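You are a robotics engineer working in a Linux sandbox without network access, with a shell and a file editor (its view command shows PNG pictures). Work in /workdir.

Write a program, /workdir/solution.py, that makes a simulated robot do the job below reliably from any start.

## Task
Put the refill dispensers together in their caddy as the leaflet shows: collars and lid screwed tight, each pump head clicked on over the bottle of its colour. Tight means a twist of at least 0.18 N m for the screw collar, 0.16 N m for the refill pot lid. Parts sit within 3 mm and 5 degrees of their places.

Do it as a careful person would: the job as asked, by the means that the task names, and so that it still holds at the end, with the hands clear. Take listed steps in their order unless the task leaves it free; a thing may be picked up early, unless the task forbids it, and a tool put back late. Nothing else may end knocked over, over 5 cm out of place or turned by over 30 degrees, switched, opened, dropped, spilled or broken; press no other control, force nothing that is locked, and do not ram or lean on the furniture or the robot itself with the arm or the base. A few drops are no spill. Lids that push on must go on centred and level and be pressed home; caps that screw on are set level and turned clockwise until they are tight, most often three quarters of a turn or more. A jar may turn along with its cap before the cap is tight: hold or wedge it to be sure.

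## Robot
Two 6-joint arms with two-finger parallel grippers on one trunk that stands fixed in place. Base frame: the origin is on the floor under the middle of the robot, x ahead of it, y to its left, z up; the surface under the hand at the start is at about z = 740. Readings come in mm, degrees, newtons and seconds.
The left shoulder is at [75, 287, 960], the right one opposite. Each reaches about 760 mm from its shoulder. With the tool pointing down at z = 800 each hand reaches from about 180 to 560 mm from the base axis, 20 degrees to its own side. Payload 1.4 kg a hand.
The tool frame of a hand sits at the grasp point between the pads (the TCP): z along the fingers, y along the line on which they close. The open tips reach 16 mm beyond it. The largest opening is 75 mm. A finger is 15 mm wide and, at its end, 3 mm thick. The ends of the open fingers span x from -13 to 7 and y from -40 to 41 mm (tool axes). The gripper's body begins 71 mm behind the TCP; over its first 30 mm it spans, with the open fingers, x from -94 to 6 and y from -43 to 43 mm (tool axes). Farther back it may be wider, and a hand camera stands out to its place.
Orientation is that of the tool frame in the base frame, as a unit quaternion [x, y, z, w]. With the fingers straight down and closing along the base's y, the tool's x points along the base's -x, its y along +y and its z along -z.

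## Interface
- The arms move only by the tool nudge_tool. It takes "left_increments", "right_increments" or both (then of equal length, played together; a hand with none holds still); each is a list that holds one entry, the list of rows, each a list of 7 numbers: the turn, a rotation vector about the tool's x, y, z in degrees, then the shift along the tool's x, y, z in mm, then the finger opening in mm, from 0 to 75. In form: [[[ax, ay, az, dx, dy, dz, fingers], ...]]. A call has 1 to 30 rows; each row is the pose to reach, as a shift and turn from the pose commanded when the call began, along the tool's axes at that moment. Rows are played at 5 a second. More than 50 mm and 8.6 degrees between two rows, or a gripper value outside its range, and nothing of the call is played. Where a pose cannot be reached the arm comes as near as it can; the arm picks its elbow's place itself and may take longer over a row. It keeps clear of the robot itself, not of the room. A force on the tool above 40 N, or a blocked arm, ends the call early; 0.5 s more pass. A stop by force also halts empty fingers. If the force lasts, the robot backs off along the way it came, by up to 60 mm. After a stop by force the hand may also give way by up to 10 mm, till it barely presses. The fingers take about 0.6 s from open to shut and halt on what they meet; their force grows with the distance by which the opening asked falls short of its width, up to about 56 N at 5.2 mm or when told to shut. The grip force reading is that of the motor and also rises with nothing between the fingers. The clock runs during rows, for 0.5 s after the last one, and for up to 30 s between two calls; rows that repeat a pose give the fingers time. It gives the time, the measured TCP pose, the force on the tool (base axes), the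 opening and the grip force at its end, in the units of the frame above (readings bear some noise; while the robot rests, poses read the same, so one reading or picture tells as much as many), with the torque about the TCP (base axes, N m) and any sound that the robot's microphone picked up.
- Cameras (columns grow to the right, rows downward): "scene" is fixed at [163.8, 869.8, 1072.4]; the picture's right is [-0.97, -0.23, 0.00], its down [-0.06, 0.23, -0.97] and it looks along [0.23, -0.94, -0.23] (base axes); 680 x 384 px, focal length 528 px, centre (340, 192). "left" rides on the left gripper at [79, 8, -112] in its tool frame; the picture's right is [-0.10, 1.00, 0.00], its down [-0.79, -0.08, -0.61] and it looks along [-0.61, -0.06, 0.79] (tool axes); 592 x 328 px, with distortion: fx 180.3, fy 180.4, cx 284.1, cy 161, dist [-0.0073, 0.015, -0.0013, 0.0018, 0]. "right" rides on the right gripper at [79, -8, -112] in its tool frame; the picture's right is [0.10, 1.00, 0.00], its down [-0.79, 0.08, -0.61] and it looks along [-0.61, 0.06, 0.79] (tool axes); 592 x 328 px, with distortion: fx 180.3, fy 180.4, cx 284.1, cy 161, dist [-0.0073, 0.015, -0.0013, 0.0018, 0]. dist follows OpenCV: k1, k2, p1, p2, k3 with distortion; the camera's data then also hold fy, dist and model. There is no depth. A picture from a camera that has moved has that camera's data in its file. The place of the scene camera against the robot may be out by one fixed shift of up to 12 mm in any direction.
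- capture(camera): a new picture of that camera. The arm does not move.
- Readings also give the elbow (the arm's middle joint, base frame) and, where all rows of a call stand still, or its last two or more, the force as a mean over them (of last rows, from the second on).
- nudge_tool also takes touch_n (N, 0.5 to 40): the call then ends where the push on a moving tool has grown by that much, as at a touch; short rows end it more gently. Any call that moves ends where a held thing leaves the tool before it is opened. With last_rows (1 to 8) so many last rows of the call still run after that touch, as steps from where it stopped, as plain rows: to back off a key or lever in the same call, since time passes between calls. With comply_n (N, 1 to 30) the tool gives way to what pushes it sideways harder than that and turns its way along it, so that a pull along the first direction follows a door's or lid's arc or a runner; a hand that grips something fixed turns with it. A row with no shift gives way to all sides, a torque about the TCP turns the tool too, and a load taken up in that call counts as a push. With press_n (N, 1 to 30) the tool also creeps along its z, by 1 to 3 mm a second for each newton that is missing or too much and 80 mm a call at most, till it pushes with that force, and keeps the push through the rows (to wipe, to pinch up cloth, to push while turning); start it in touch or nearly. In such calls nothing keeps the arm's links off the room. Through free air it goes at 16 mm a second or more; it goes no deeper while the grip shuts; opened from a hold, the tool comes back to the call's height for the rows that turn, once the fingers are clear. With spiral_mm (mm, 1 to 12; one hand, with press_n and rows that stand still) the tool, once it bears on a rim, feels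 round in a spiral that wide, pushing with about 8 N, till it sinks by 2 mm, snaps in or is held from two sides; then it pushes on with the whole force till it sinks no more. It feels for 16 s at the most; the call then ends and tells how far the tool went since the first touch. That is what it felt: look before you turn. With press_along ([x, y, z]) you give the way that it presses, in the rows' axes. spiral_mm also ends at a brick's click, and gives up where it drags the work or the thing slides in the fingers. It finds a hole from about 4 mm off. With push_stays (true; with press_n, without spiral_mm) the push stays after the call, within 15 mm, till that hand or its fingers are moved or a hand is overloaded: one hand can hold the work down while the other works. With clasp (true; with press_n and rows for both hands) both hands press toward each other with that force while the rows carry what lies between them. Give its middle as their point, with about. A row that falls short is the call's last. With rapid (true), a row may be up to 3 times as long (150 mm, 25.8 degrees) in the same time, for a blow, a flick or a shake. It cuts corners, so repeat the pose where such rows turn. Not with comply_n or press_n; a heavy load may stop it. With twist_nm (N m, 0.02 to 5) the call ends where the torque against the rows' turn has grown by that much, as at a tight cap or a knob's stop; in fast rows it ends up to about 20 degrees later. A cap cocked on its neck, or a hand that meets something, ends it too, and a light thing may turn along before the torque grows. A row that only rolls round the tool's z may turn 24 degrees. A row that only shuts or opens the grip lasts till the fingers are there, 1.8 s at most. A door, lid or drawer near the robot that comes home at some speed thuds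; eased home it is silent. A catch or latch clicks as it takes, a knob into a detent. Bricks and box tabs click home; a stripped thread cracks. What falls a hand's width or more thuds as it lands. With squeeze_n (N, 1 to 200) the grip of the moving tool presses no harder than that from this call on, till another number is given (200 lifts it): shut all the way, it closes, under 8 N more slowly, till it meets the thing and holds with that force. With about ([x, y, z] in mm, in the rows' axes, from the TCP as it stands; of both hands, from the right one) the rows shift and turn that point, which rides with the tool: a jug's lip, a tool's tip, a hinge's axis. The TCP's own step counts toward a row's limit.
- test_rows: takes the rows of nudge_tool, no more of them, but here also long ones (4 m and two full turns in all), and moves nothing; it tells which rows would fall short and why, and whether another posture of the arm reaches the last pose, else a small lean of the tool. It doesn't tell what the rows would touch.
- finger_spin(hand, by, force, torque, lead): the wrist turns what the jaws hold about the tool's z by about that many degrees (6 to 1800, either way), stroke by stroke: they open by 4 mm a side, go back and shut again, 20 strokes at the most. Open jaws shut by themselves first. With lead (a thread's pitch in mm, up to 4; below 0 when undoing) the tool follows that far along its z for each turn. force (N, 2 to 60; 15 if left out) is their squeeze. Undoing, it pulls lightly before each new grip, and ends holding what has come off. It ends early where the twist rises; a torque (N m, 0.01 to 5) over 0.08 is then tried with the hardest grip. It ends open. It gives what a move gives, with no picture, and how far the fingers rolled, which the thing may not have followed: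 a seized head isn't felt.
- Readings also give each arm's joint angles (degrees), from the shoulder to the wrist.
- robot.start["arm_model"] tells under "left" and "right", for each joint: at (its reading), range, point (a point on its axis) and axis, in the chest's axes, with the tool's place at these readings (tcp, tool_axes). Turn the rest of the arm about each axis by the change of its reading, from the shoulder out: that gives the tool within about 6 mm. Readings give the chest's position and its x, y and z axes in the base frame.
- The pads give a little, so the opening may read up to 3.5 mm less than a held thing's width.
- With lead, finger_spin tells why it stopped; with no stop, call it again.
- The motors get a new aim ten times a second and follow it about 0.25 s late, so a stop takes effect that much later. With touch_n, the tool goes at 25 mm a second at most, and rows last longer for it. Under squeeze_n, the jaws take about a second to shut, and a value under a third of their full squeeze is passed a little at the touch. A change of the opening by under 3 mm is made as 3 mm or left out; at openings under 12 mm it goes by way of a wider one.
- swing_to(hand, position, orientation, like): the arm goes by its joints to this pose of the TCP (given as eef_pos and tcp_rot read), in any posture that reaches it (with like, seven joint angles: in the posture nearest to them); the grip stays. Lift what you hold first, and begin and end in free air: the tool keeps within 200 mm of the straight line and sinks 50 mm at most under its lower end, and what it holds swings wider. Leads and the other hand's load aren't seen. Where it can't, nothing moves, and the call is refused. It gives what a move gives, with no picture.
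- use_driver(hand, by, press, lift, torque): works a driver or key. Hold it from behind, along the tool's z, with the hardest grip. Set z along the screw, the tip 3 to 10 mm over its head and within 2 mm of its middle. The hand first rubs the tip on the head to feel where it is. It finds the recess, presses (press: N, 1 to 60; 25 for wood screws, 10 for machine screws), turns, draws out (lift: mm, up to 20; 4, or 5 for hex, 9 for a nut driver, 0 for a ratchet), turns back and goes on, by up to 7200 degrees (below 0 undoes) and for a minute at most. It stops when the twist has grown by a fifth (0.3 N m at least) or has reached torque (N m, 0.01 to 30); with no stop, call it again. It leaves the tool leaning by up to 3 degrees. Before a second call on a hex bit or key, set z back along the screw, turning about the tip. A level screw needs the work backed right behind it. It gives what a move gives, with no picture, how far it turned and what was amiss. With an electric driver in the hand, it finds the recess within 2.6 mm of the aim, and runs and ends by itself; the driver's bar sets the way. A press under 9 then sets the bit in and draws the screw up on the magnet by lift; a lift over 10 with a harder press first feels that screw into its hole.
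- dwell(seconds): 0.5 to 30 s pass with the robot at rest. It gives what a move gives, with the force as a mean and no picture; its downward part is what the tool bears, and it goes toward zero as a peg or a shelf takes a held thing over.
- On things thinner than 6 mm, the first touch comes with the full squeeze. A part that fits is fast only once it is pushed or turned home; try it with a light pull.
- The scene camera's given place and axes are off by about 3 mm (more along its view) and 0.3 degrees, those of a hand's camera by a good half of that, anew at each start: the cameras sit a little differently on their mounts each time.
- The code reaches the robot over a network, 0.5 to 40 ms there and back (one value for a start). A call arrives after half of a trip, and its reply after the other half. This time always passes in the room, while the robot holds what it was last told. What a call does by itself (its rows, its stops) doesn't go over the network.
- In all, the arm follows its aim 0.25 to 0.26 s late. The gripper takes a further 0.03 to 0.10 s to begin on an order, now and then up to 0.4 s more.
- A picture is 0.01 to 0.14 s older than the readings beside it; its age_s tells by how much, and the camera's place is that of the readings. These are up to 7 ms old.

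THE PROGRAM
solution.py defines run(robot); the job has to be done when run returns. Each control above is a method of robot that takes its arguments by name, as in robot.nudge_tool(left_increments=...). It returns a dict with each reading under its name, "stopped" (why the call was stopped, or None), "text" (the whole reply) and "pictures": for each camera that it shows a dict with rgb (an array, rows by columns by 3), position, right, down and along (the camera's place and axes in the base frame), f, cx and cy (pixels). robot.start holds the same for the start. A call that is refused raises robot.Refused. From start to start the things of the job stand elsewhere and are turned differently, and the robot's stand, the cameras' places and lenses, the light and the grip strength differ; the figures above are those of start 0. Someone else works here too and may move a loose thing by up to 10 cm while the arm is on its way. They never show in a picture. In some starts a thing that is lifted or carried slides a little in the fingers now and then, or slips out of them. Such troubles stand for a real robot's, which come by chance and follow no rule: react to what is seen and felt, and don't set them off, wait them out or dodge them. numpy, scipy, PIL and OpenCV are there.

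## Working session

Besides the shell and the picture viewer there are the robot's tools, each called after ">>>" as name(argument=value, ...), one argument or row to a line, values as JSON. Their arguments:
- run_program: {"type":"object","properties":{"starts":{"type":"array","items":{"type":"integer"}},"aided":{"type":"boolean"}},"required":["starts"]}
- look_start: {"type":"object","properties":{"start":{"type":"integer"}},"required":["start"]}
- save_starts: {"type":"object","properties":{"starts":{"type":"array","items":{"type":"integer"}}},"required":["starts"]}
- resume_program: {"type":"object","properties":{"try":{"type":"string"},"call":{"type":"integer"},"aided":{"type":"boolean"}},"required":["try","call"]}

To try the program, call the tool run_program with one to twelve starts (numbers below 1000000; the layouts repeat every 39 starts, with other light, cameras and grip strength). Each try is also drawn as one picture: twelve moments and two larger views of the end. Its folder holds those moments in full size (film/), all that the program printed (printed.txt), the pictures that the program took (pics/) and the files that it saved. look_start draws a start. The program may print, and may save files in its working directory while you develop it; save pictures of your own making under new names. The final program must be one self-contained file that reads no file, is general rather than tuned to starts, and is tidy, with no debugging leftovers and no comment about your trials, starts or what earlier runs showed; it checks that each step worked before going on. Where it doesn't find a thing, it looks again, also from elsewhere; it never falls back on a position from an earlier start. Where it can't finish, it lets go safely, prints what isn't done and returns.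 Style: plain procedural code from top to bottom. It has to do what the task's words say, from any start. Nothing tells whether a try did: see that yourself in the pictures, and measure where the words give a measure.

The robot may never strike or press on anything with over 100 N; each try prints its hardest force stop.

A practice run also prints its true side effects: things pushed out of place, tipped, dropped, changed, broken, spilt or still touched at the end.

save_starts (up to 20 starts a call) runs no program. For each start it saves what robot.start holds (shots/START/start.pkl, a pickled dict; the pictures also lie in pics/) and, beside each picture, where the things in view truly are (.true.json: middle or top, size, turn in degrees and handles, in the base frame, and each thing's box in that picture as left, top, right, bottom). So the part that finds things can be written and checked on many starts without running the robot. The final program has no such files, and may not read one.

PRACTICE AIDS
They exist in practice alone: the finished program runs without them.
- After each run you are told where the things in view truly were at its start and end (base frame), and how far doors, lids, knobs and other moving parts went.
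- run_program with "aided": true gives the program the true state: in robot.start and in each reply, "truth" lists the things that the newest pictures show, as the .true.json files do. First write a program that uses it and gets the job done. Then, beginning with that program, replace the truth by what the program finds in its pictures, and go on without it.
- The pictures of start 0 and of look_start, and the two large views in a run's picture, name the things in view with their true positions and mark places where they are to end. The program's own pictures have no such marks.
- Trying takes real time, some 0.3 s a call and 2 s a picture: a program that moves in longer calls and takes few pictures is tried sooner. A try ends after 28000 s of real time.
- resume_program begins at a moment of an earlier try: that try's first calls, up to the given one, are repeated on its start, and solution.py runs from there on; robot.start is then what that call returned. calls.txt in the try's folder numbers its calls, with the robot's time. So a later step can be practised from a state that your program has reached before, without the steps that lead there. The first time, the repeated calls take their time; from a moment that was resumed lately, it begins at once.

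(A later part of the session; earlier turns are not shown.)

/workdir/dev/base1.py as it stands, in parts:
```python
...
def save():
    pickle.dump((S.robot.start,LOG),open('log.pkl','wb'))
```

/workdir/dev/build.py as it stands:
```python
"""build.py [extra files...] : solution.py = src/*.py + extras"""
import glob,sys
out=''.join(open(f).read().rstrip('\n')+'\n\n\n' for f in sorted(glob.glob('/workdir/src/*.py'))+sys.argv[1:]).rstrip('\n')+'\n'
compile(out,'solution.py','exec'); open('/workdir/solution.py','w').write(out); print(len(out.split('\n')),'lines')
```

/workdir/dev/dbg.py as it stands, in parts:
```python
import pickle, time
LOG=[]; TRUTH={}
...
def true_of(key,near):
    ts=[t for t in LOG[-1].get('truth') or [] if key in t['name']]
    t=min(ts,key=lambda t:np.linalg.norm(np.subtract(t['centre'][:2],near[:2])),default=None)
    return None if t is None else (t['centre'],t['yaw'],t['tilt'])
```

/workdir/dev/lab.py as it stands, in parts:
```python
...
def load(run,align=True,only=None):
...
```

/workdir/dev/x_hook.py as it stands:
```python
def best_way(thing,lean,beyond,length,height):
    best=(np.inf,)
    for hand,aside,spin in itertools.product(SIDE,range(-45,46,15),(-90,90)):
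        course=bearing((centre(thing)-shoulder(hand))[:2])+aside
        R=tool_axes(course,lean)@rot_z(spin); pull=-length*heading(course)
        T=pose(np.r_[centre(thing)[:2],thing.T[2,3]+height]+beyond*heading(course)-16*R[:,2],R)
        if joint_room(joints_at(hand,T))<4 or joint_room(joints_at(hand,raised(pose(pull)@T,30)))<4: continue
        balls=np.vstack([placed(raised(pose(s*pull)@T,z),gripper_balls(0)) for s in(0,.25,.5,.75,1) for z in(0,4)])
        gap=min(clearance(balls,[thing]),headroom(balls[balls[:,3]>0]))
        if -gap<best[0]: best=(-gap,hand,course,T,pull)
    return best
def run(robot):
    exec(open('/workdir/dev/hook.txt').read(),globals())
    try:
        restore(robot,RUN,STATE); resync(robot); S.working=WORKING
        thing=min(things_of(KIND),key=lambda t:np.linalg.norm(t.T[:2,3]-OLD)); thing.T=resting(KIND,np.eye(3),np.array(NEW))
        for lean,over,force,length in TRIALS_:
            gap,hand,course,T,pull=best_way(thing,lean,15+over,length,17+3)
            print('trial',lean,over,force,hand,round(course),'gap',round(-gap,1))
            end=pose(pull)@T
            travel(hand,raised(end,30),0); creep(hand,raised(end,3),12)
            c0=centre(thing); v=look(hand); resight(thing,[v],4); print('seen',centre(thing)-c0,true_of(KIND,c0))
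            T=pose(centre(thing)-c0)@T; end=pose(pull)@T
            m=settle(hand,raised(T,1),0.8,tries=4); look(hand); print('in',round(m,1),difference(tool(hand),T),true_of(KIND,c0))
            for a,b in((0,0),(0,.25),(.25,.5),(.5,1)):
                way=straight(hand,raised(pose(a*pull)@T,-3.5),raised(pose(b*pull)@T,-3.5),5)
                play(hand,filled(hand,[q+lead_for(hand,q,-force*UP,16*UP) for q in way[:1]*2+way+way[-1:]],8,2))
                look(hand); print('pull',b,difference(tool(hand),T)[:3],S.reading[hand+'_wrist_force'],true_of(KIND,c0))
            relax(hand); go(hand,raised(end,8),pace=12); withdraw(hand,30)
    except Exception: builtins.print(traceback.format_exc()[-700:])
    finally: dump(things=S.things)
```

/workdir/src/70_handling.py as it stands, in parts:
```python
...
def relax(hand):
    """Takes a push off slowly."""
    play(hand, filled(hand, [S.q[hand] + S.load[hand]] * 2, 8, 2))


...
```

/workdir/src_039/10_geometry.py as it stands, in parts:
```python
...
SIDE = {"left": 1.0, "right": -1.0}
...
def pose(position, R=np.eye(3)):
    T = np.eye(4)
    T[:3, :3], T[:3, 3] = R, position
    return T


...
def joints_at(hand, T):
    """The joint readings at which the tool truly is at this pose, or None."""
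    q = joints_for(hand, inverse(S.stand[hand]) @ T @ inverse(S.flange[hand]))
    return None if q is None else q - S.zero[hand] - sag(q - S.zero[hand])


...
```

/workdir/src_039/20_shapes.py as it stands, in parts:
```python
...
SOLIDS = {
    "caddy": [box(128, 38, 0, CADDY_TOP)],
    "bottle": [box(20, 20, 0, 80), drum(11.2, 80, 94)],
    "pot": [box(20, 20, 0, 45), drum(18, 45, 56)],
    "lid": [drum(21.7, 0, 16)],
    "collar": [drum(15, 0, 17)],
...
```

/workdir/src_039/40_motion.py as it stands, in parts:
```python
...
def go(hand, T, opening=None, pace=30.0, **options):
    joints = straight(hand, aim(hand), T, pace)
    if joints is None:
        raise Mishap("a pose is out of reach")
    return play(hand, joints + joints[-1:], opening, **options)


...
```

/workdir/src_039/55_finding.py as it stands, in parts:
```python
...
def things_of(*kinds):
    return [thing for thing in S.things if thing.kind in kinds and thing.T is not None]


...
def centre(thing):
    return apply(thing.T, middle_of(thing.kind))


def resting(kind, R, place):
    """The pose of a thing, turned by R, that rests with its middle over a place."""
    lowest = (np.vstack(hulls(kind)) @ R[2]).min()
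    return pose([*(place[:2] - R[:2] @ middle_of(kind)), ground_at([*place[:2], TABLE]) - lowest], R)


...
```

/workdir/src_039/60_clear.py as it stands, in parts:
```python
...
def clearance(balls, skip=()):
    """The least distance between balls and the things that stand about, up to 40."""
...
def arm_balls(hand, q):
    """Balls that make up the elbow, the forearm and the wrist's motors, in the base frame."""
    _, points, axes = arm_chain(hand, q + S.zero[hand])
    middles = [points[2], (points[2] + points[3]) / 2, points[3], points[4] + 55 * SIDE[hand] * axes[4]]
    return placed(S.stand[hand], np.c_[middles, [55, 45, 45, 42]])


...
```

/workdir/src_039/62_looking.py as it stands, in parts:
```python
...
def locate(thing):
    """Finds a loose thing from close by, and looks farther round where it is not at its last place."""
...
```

>>> resume_program(
  try="041_start16",
  call=328,
  aided=true,
)

```text
start 16: the program crashed; ended at 602 s after 4 calls; force stops 0; side effects: rd pump board is still touched; picture: runs/042_start16/film.png
truly, at the start (base frame, mm): bottle caddy middle [432.0, 40.0, 755.0], turned 149.0 degrees; cleanser dispenser middle [441.0, 281.0, 795.0], turned 95.0 degrees; pump insert middle [480.0, -135.0, 812.0], turned -90.0 degrees; toner dispenser middle [460.0, 415.0, 795.0], turned -90.0 degrees; pump insert middle [480.0, -205.0, 812.0], turned -90.0 degrees; lotion dispenser middle [361.0, 323.0, 795.0], turned 161.0 degrees; pump insert middle [480.0, -275.0, 812.0], turned -90.0 degrees; refill pot middle [370.0, 390.0, 776.0], turned -90.0 degrees; screw collar middle [410.0, -135.0, 756.0], turned -90.0 degrees; pump head middle [554.0, -194.0, 749.0], turned -11.0 degrees; screw collar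 middle [435.0, -185.0, 756.0], turned 1.0 degrees; pump head middle [336.0, -260.0, 757.0], turned -112.0 degrees; screw collar middle [420.0, -259.0, 756.0], turned -121.0 degrees; pump head middle [267.0, -195.0, 747.0], turned -103.0 degrees; refill pot lid middle [563.0, 299.0, 748.0], turned -74.0 degrees; pump board middle [415.0, -205.0, 789.0], turned -90.0 degrees
truly, at the end (base frame, mm): bottle caddy middle [300.0, 62.0, 755.0], turned 90.0 degrees; cleanser dispenser middle [300.0, -30.0, 795.0], turned 91.0 degrees; pump insert middle [300.0, 94.0, 816.0], turned -87.0 degrees; toner dispenser middle [301.0, 32.0, 795.0], turned -180.0 degrees; pump insert middle [301.0, 32.0, 816.0], turned -85.0 degrees; lotion dispenser middle [300.0, 94.0, 795.0], turned 90.0 degrees; pump insert middle [300.0, -31.0, 816.0], turned -75.0 degrees; refill pot middle [300.0, 156.0, 776.0], turned -180.0 degrees; screw collar middle [494.0, -139.0, 756.0], turned -95.0 degrees; pump head middle [554.0, -194.0, 749.0], turned -11.0 degrees; screw collar middle [437.0, -184.0, 756.0], turned 0.0 degrees; pump head middle [337.0, -257.0, 757.0], turned -113.0 degrees; screw collar middle [421.0, -257.0, 756.0], turned -122.0 degrees; refill pot lid middle [563.0, 299.0, 748.0], turned -74.0 degrees; pump board middle [417.0, -203.0, 789.0], turned -91.0 degrees; bottle board middle [415.0, 350.0, 745.0], turned -90.0 degrees
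trial 64 6 1.0 right -10 gap 8.3
Traceback (most recent call last):
  File "solution.py", line 2306, in run
    travel(hand,raised(end,30),0); creep(hand,raised(end,3),12)
    ~~~~~~^^^^^^^^^^^^^^^^^^^^^^^
  File "solution.py", line 1251, in travel
    check_way(hand)
    ~~~~~~~~~^^^^^^
  File "solution.py", line 662, in check_way
    raise Mishap("something is in the way")
<run_path>.Mishap: something is in the way

During handling of the above exception, another exception occurred:

Traceback (most recent call last):
  File "solution.py", line 2315, in run
    except Exception: builtins.print(traceback.format_exc()[-700:])
                      ^^^^^^^^
NameError: name 'builtins' is not defined. Did you forget to import 'builtins'?
```

```bash
cd /workdir && sed -i 's/^import pickle, time/import pickle, time, builtins, traceback/' dev/dbg.py && sed -i 's/^TRIALS_.*/TRIALS_=[(64,6,1.0,65)]/' dev/hook.txt && sed -i 's/for a,b in((0,0),(0,.25),(.25,.5),(.5,1))/for a,b in((0,0),(0,.15),(.15,.3),(.3,.5),(.5,1))/' dev/x_hook.py && python3 dev/build.py dev/dbg.py dev/x_hook.py
```

```text
2317 lines
```

>>> resume_program(
  try="041_start16",
  call=328,
  aided=true,
)

```text
start 16: the program ran to its end; ended at 630 s after 23 calls; force stops 0; side effects: none; picture: runs/043_start16/film.png
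truly, at the start (base frame, mm): bottle caddy middle [432.0, 40.0, 755.0], turned 149.0 degrees; cleanser dispenser middle [441.0, 281.0, 795.0], turned 95.0 degrees; pump insert middle [480.0, -135.0, 812.0], turned -90.0 degrees; toner dispenser middle [460.0, 415.0, 795.0], turned -90.0 degrees; pump insert middle [480.0, -205.0, 812.0], turned -90.0 degrees; lotion dispenser middle [361.0, 323.0, 795.0], turned 161.0 degrees; pump insert middle [480.0, -275.0, 812.0], turned -90.0 degrees; refill pot middle [370.0, 390.0, 776.0], turned -90.0 degrees; screw collar middle [410.0, -135.0, 756.0], turned -90.0 degrees; pump head middle [554.0, -194.0, 749.0], turned -11.0 degrees; screw collar middle [435.0, -185.0, 756.0], turned 1.0 degrees; pump head middle [336.0, -260.0, 757.0], turned -112.0 degrees; screw collar middle [420.0, -259.0, 756.0], turned -121.0 degrees; pump head middle [267.0, -195.0, 747.0], turned -103.0 degrees; refill pot lid middle [563.0, 299.0, 748.0], turned -74.0 degrees; pump board middle [415.0, -205.0, 789.0], turned -90.0 degrees
truly, at the end (base frame, mm): bottle caddy middle [300.0, 62.0, 755.0], turned 90.0 degrees; cleanser dispenser middle [300.0, -30.0, 795.0], turned 91.0 degrees; pump insert middle [300.0, 94.0, 816.0], turned -87.0 degrees; toner dispenser middle [301.0, 32.0, 795.0], turned -180.0 degrees; pump insert middle [301.0, 32.0, 816.0], turned -85.0 degrees; lotion dispenser middle [300.0, 94.0, 795.0], turned 90.0 degrees; pump insert middle [300.0, -31.0, 816.0], turned -75.0 degrees; refill pot middle [300.0, 156.0, 776.0], turned -180.0 degrees; screw collar middle [481.0, -135.0, 756.0], turned -94.0 degrees; pump head middle [554.0, -194.0, 749.0], turned -11.0 degrees; screw collar middle [435.0, -185.0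, 756.0], turned 1.0 degrees; pump head middle [336.0, -260.0, 757.0], turned -112.0 degrees; screw collar middle [420.0, -259.0, 756.0], turned -121.0 degrees; pump head middle [267.0, -195.0, 747.0], turned -103.0 degrees; refill pot lid middle [563.0, 299.0, 748.0], turned -74.0 degrees; pump board middle [415.0, -205.0, 789.0], turned -90.0 degrees
trial 64 6 1.0 left -15 gap 5.3
seen [-1.78  1.21 -0.55] ([491.0, -139.0, 756.0], -94.0, 0)
in 0.5 [-0.51  0.01  1.17 -0.03 -0.13  0.14] ([491.0, -139.0, 756.0], -94.0, 0)
pull 0 [-0.66 -0.02 -1.48] [-0.6, -0.1, 0.7] ([491.0, -139.0, 757.0], -94.0, 1)
pull 0.15 [-4.96  1.87 -1.71] [2.8, -1.8, -0.2] ([488.0, -138.0, 756.0], -94.0, 0)
pull 0.3 [-14.4    4.64  -1.12] [2.4, -1.9, 0.0] ([483.0, -136.0, 756.0], -95.0, 0)
pull 0.5 [-26.96   8.04  -1.19] [1.9, -2.6, -0.2] ([481.0, -135.0, 756.0], -94.0, 0)
pull 1 [-64.28  21.14 -17.22] [1.3, -1.8, -1.7] ([481.0, -135.0, 756.0], -94.0, 0)
```

```bash
cd /workdir && python3 - <<'E'
s=open('dev/x_hook.py').read()
s=s.replace("            relax(hand); go(","            tr=true_of(KIND,c0); thing.T=pose(np.r_[np.subtract(tr[0],t0[0])[:2],0])@thing.T\n            relax(hand); go(")
s=s.replace("            T=pose(centre(thing)-c0)@T;","            t0=true_of(KIND,c0); T=pose(centre(thing)-c0)@T;")
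open('dev/x_hook.py','w').write(s)
E
sed -i 's/^TRIALS_.*/TRIALS_=[(64,8,4.0,65),(58,8,1.0,55),(50,8,1.0,45)]/' dev/hook.txt && python3 dev/build.py dev/dbg.py dev/x_hook.py
```

```text
2318 lines
```

>>> resume_program(
  try="041_start16",
  call=328,
  aided=true,
)

```text
start 16: the program ran to its end; ended at 694 s after 63 calls; force stops 0; side effects: none; picture: runs/044_start16/film.png
truly, at the start (base frame, mm): bottle caddy middle [432.0, 40.0, 755.0], turned 149.0 degrees; cleanser dispenser middle [441.0, 281.0, 795.0], turned 95.0 degrees; pump insert middle [480.0, -135.0, 812.0], turned -90.0 degrees; toner dispenser middle [460.0, 415.0, 795.0], turned -90.0 degrees; pump insert middle [480.0, -205.0, 812.0], turned -90.0 degrees; lotion dispenser middle [361.0, 323.0, 795.0], turned 161.0 degrees; pump insert middle [480.0, -275.0, 812.0], turned -90.0 degrees; refill pot middle [370.0, 390.0, 776.0], turned -90.0 degrees; screw collar middle [410.0, -135.0, 756.0], turned -90.0 degrees; pump head middle [554.0, -194.0, 749.0], turned -11.0 degrees; screw collar middle [435.0, -185.0, 756.0], turned 1.0 degrees; pump head middle [336.0, -260.0, 757.0], turned -112.0 degrees; screw collar middle [420.0, -259.0, 756.0], turned -121.0 degrees; pump head middle [267.0, -195.0, 747.0], turned -103.0 degrees; refill pot lid middle [563.0, 299.0, 748.0], turned -74.0 degrees; pump board middle [415.0, -205.0, 789.0], turned -90.0 degrees
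truly, at the end (base frame, mm): bottle caddy middle [300.0, 62.0, 755.0], turned 90.0 degrees; cleanser dispenser middle [300.0, -30.0, 795.0], turned 91.0 degrees; pump insert middle [300.0, 94.0, 816.0], turned -87.0 degrees; toner dispenser middle [301.0, 32.0, 795.0], turned -180.0 degrees; pump insert middle [301.0, 32.0, 816.0], turned -85.0 degrees; lotion dispenser middle [300.0, 94.0, 795.0], turned 90.0 degrees; pump insert middle [300.0, -31.0, 816.0], turned -75.0 degrees; refill pot middle [300.0, 156.0, 776.0], turned -180.0 degrees; screw collar middle [423.0, -131.0, 756.0], turned -98.0 degrees; pump head middle [554.0, -194.0, 749.0], turned -11.0 degrees; screw collar middle [435.0, -185.0, 756.0], turned 1.0 degrees; pump head middle [336.0, -260.0, 757.0], turned -112.0 degrees; screw collar middle [420.0, -259.0, 756.0], turned -121.0 degrees; pump head middle [267.0, -195.0, 747.0], turned -103.0 degrees; refill pot lid middle [563.0, 299.0, 748.0], turned -74.0 degrees; pump board middle [415.0, -205.0, 789.0], turned -90.0 degrees
trial 64 8 4.0 left -15 gap 6.7
seen [-1.83  1.85 -0.76] ([491.0, -139.0, 756.0], -94.0, 0)
in 0.7 [-0.18  0.48  0.02  0.26  0.36 -0.07] ([491.0, -139.0, 756.0], -94.0, 0)
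pull 0 [-0.17  0.55 -2.88] [0.4, 0.8, 4.8] ([491.0, -140.0, 757.0], -94.0, 4)
pull 0.15 [-4.28  2.03 -2.88] [3.3, -2.8, 2.0] ([488.0, -138.0, 756.0], -94.0, 0)
pull 0.3 [-12.48   5.35  -3.42] [4.1, -5.0, 4.3] ([480.0, -135.0, 756.0], -95.0, 0)
pull 0.5 [-24.81   8.18  -3.07] [3.5, -2.6, 2.2] ([468.0, -132.0, 756.0], -95.0, 0)
pull 1 [-56.78  15.33  -2.73] [4.3, -2.7, 1.6] ([437.0, -125.0, 756.0], -97.0, 0)
trial 58 8 1.0 right 24 gap 8.2
seen [-3.74 -0.11 -1.7 ] ([437.0, -125.0, 756.0], -97.0, 0)
in 0.7 [-0.54  0.31  0.53  0.08  0.1  -0.09] ([437.0, -125.0, 756.0], -97.0, 0)
pull 0 [-1.03  0.17 -4.14] [-0.2, 0.1, 2.8] ([437.0, -124.0, 758.0], -97.0, 6)
pull 0.15 [-7.71 -2.37 -4.32] [0.4, 1.4, 0.9] ([436.0, -125.0, 756.0], -97.0, 0)
pull 0.3 [-13.9   -5.38  -4.36] [0.6, 0.1, 1.5] ([434.0, -126.0, 756.0], -97.0, 0)
pull 0.5 [-24.75  -9.71  -4.41] [0.9, 1.2, 0.4] ([433.0, -127.0, 756.0], -97.0, 0)
pull 1 [-52.83 -23.4   -9.56] [0.3, 1.4, 1.1] ([433.0, -127.0, 756.0], -97.0, 0)
trial 50 8 1.0 right 24 gap 15.9
seen [ 3.12 -0.34  0.03] ([433.0, -127.0, 756.0], -97.0, 0)
in 0.6 [-0.48  0.2   0.53  0.1   0.07  0.02] ([433.0, -127.0, 756.0], -97.0, 0)
pull 0 [-1.85 -0.24 -4.29] [0.2, 0.0, 2.6] ([433.0, -127.0, 757.0], -97.0, 2)
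pull 0.15 [-5.21 -1.25 -3.94] [1.6, 0.7, -0.2] ([431.0, -128.0, 756.0], -97.0, 0)
pull 0.3 [-11.06  -3.87  -3.97] [1.9, 1.0, -0.5] ([425.0, -130.0, 756.0], -98.0, 0)
pull 0.5 [-19.96  -7.85  -3.69] [2.0, 1.9, -0.5] ([424.0, -131.0, 756.0], -98.0, 0)
pull 1 [-39.51 -16.85  -4.09] [1.6, 1.3, -0.4] ([423.0, -131.0, 756.0], -98.0, 0)
```

```bash
cd /workdir && python3 - <<'E'
s=open('dev/x_hook.py').read()
s=s.replace("def best_way(thing,lean,beyond,length,height):","def best_way(thing,lean,beyond,length,height,hands=SIDE,asides=range(-45,46,15)):").replace("itertools.product(SIDE,range(-45,46,15),(-90,90))","itertools.product(hands,asides,(-90,90))")
s=s.replace("        thing=min(things_of(KIND),key=lambda t:np.linalg.norm(t.T[:2,3]-OLD)); thing.T=resting(KIND,np.eye(3),np.array(NEW))\n        for lean,over,force,length in TRIALS_:\n",
"""        thing=min(things_of('collar'),key=lambda t:np.linalg.norm(t.T[:2,3]-OLD)); thing.T=resting('collar',np.eye(3),np.array(NEW))
        for KIND,near,lean,over,force,length,*more in TRIALS_:
            if near: thing=min(things_of(KIND),key=lambda t:np.linalg.norm(t.T[:2,3]-near)); locate(thing)
""").replace("best_way(thing,lean,15+over,length,17+3)","best_way(thing,lean,SOLIDS[KIND][0][2][0]+over,length,SOLIDS[KIND][0][2][2]+3,*more)")
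s=s.replace("((0,0),(0,.15),(.15,.3),(.3,.5),(.5,1))","((0,0),(0,.3),(.3,1))")
open('dev/x_hook.py','w').write(s)
E
sed -i "s/^TRIALS_.*/TRIALS_=[('collar',None,70,6,4.5,70),('head',(348,-260),64,6,4,30,['left'],[0,-15,15]),('head',(330,-240),68,5,4,30,['left'],[-15,-30,-45])]/" dev/hook.txt && python3 dev/build.py dev/dbg.py dev/x_hook.py
```

```text
2319 lines
```

>>> resume_program(
  try="041_start16",
  call=328,
  aided=true,
)

```text
start 16: the program ran to its end; ended at 604 s after 5 calls; force stops 0; side effects: rd pump1 is still touched; picture: runs/045_start16/film.png
truly, at the start (base frame, mm): bottle caddy middle [432.0, 40.0, 755.0], turned 149.0 degrees; cleanser dispenser middle [441.0, 281.0, 795.0], turned 95.0 degrees; pump insert middle [480.0, -135.0, 812.0], turned -90.0 degrees; toner dispenser middle [460.0, 415.0, 795.0], turned -90.0 degrees; pump insert middle [480.0, -205.0, 812.0], turned -90.0 degrees; lotion dispenser middle [361.0, 323.0, 795.0], turned 161.0 degrees; pump insert middle [480.0, -275.0, 812.0], turned -90.0 degrees; refill pot middle [370.0, 390.0, 776.0], turned -90.0 degrees; screw collar middle [410.0, -135.0, 756.0], turned -90.0 degrees; pump head middle [554.0, -194.0, 749.0], turned -11.0 degrees; screw collar middle [435.0, -185.0, 756.0], turned 1.0 degrees; pump head middle [336.0, -260.0, 757.0], turned -112.0 degrees; screw collar middle [420.0, -259.0, 756.0], turned -121.0 degrees; pump head middle [267.0, -195.0, 747.0], turned -103.0 degrees; refill pot lid middle [563.0, 299.0, 748.0], turned -74.0 degrees; pump board middle [415.0, -205.0, 789.0], turned -90.0 degrees
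truly, at the end (base frame, mm): bottle caddy middle [300.0, 62.0, 755.0], turned 90.0 degrees; cleanser dispenser middle [300.0, -30.0, 795.0], turned 91.0 degrees; pump insert middle [303.0, 91.0, 818.0], turned -87.0 degrees; toner dispenser middle [301.0, 32.0, 795.0], turned -180.0 degrees; pump insert middle [301.0, 32.0, 816.0], turned -85.0 degrees; lotion dispenser middle [302.0, 92.0, 796.0], turned 90.0 degrees; pump insert middle [300.0, -31.0, 816.0], turned -75.0 degrees; refill pot middle [300.0, 156.0, 776.0], turned -180.0 degrees; screw collar middle [492.0, -140.0, 756.0], turned -95.0 degrees; pump head middle [554.0, -194.0, 749.0], turned -11.0 degrees; screw collar middle [436.0, -186.0, 756.0], turned 1.0 degrees; pump head middle [337.0, -260.0, 757.0], turned -113.0 degrees; screw collar middle [420.0, -260.0, 756.0], turned -121.0 degrees; pump head middle [267.0, -195.0, 747.0], turned -103.0 degrees; refill pot lid middle [563.0, 299.0, 748.0], turned -74.0 degrees; pump board middle [416.0, -205.0, 789.0], turned -90.0 degrees
trial 70 6 4.5 left -45 gap -2.7
Traceback (most recent call last):
  File "solution.py", line 2307, in run
    travel(hand,raised(end,30),0); creep(hand,raised(end,3),12)
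    ~~~~~~^^^^^^^^^^^^^^^^^^^^^^^
  File "solution.py", line 1251, in travel
    check_way(hand)
    ~~~~~~~~~^^^^^^
  File "solution.py", line 662, in check_way
    raise Mishap("something is in the way")
<run_path>.Mishap: something is in the way
```

```bash
cd /workdir && python3 - <<'E'
s=open('dev/x_hook.py').read()
s=s.replace("        gap=min(clearance(balls,[thing]),","        balls=np.vstack([balls]+[arm_balls(hand,joints_at(hand,P)) for P in(T,pose(pull)@T)])\n        gap=min(clearance(balls,[thing]),")
s=s.replace("            end=pose(pull)@T\n            travel","            if gap>-3: continue\n            end=pose(pull)@T\n            travel")
open('dev/x_hook.py','w').write(s)
E
sed -i "s/^TRIALS_.*/TRIALS_=[('head',(566,-194),62,6,4,30),('head',(348,-260),62,6,4,25),('head',(330,-260),55,6,4,20),('head',(279,-195),55,6,4,20),('collar',(432,-259),58,4,4,30),('collar',(420,-259),58,2,6,30)]/" dev/hook.txt && python3 dev/build.py dev/dbg.py dev/x_hook.py
```

```text
2321 lines
```

>>> resume_program(
  try="041_start16",
  call=328,
  aided=true,
)

```text
start 16: the program ran to its end; ended at 801 s after 112 calls; force stops 0; side effects: none; picture: runs/046_start16/film.png
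truly, at the start (base frame, mm): bottle caddy middle [432.0, 40.0, 755.0], turned 149.0 degrees; cleanser dispenser middle [441.0, 281.0, 795.0], turned 95.0 degrees; pump insert middle [480.0, -135.0, 812.0], turned -90.0 degrees; toner dispenser middle [460.0, 415.0, 795.0], turned -90.0 degrees; pump insert middle [480.0, -205.0, 812.0], turned -90.0 degrees; lotion dispenser middle [361.0, 323.0, 795.0], turned 161.0 degrees; pump insert middle [480.0, -275.0, 812.0], turned -90.0 degrees; refill pot middle [370.0, 390.0, 776.0], turned -90.0 degrees; screw collar middle [410.0, -135.0, 756.0], turned -90.0 degrees; pump head middle [554.0, -194.0, 749.0], turned -11.0 degrees; screw collar middle [435.0, -185.0, 756.0], turned 1.0 degrees; pump head middle [336.0, -260.0, 757.0], turned -112.0 degrees; screw collar middle [420.0, -259.0, 756.0], turned -121.0 degrees; pump head middle [267.0, -195.0, 747.0], turned -103.0 degrees; refill pot lid middle [563.0, 299.0, 748.0], turned -74.0 degrees; pump board middle [415.0, -205.0, 789.0], turned -90.0 degrees
truly, at the end (base frame, mm): bottle caddy middle [300.0, 62.0, 755.0], turned 90.0 degrees; cleanser dispenser middle [300.0, -30.0, 795.0], turned 91.0 degrees; pump insert middle [300.0, 94.0, 816.0], turned -87.0 degrees; toner dispenser middle [301.0, 32.0, 795.0], turned -180.0 degrees; pump insert middle [301.0, 32.0, 816.0], turned -85.0 degrees; lotion dispenser middle [300.0, 94.0, 795.0], turned 90.0 degrees; pump insert middle [300.0, -31.0, 816.0], turned -75.0 degrees; refill pot middle [300.0, 156.0, 776.0], turned -180.0 degrees; screw collar middle [491.0, -139.0, 756.0], turned -94.0 degrees; pump head middle [554.0, -194.0, 749.0], turned -11.0 degrees; screw collar middle [435.0, -185.0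, 756.0], turned 1.0 degrees; pump head middle [330.0, -245.0, 757.0], turned -111.0 degrees; screw collar middle [419.0, -260.0, 756.0], turned -120.0 degrees; pump head middle [267.0, -198.0, 747.0], turned -104.0 degrees; refill pot lid middle [563.0, 299.0, 748.0], turned -74.0 degrees; pump board middle [415.0, -205.0, 789.0], turned -90.0 degrees
trial 62 6 4 left -59 gap -6.3
trial 62 6 4 left -77 gap 18.2
seen [-0.57  4.23 -0.06] ([336.0, -260.0, 757.0], -112.0, 0)
in 0.6 [ 0.55 -0.16  1.37  0.04 -0.07  0.01] ([336.0, -260.0, 757.0], -112.0, 0)
pull 0 [-0.68  2.09 -5.33] [-0.3, 0.4, 5.1] ([336.0, -260.0, 757.0], -112.0, 2)
pull 0.3 [-2.34  5.97 -5.54] [0.5, -2.3, 2.5] ([336.0, -260.0, 757.0], -112.0, 0)
pull 1 [-10.39  30.73 -22.24] [1.2, -2.2, 1.7] ([336.0, -260.0, 757.0], -112.0, 0)
trial 55 6 4 left -77 gap 30.6
seen [-1.15  3.17 -0.03] ([336.0, -260.0, 757.0], -112.0, 0)
in 0.6 [-0.05  0.31  2.06  0.08  0.29 -0.25] ([336.0, -260.0, 757.0], -112.0, 0)
pull 0 [-0.03  2.64 -5.65] [-0.8, 0.7, 5.8] ([336.0, -260.0, 757.0], -112.0, 1)
pull 0.3 [-1.07  4.71 -5.58] [1.4, -2.6, 2.5] ([335.0, -259.0, 757.0], -112.0, 0)
pull 1 [-6.42 17.26 -5.83] [1.3, -3.0, 2.1] ([330.0, -246.0, 757.0], -111.0, 0)
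trial 55 6 4 left -111 gap 18.2
seen [-0.9   2.21 -0.03] ([267.0, -195.0, 747.0], -103.0, 90)
in 0.3 [ 0.16 -0.11  1.44 -0.04 -0.08  0.13] ([267.0, -195.0, 747.0], -103.0, 90)
pull 0 [ -1.66   6.61 -15.86] [-0.7, 0.9, 2.6] ([267.0, -195.0, 747.0], -104.0, 90)
pull 0.3 [ -1.63   7.67 -15.79] [0.5, -2.5, 1.1] ([267.0, -194.0, 748.0], -108.0, 91)
pull 1 [  2.57  22.1  -14.28] [2.2, -2.0, 1.8] ([270.0, -185.0, 754.0], 77.0, 90)
trial 58 4 4 right 36 gap 27.0
seen [-5.77 -1.5  -0.09] ([420.0, -259.0, 756.0], -121.0, 0)
in 0.4 [-0.18 -0.21  0.5   0.21  0.25  0.16] ([420.0, -259.0, 756.0], -121.0, 0)
pull 0 [-1.9  -1.62 -5.37] [0.0, 0.7, 4.4] ([420.0, -259.0, 756.0], -121.0, 0)
pull 0.3 [-7.33 -4.72 -5.81] [1.1, 1.2, 2.5] ([419.0, -259.0, 756.0], -121.0, 0)
pull 1 [-32.59 -17.34 -14.36] [-2.0, 0.8, 3.3] ([419.0, -259.0, 756.0], -121.0, 0)
trial 58 2 6 right 36 gap 29.9
seen [-5.24 -1.7  -0.08] ([419.0, -259.0, 756.0], -121.0, 0)
in 0.4 [-0.04 -0.32  0.58  0.14  0.32 -0.18] ([419.0, -259.0, 756.0], -121.0, 0)
pull 0 [-2.29 -1.06 -6.15] [-1.9, 0.6, 7.0] ([419.0, -259.0, 756.0], -121.0, 0)
pull 0.3 [-5.68 -4.66 -6.4 ] [2.9, 1.1, 5.7] ([419.0, -260.0, 756.0], -121.0, 0)
pull 1 [-33.92 -18.59 -18.73] [-0.2, 0.0, 0.9] ([419.0, -260.0, 756.0], -120.0, 0)
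```

```bash
cd /workdir && python3 - <<'E'
import pickle,glob,numpy as np
from PIL import Image,ImageDraw
def pics(run):
    D=pickle.load(open(f'runs/{run}/log.pkl','rb')); caps=[l for l in D['log'] if l['call']=='capture']
    fs=sorted(glob.glob(f'runs/{run}/pics/*.png'))[-len(caps):]
    return caps,fs
out=Image.new('RGB',(1800,1000)); k=0
for run,idx in (('044_start16',[1,2,3]),('046_start16',None)):
    caps,fs=pics(run)
    ops=[i for i,c in enumerate(caps) if c['opening'][c['args']['camera']]==0]
    if idx is None: idx=[ops[j] for j in (1,2,3,6,7,8,16,17,18)]
    for i in idx:
        im=Image.open(fs[i]).crop((234,95,334,170))
        im=im.rotate(90 if 1 else 0,expand=True).resize((300,400),Image.LANCZOS) if False else Image.open(fs[i]).crop((224,70,344,170)).resize((600,500),Image.LANCZOS).resize((300,250),Image.LANCZOS)
        im=Image.open(fs[i]).crop((224,100,344,200)).resize((450,333),Image.LANCZOS)
        ImageDraw.Draw(im).text((4,4),f'{run[:3]} {caps[i]["n"]} {caps[i]["args"]["camera"]}',fill=(255,0,0))
        out.paste(im,(450*(k//3),333*(k%3))); k+=1
out.save('tmp/a.png')
E
```

```text
(no output)
```

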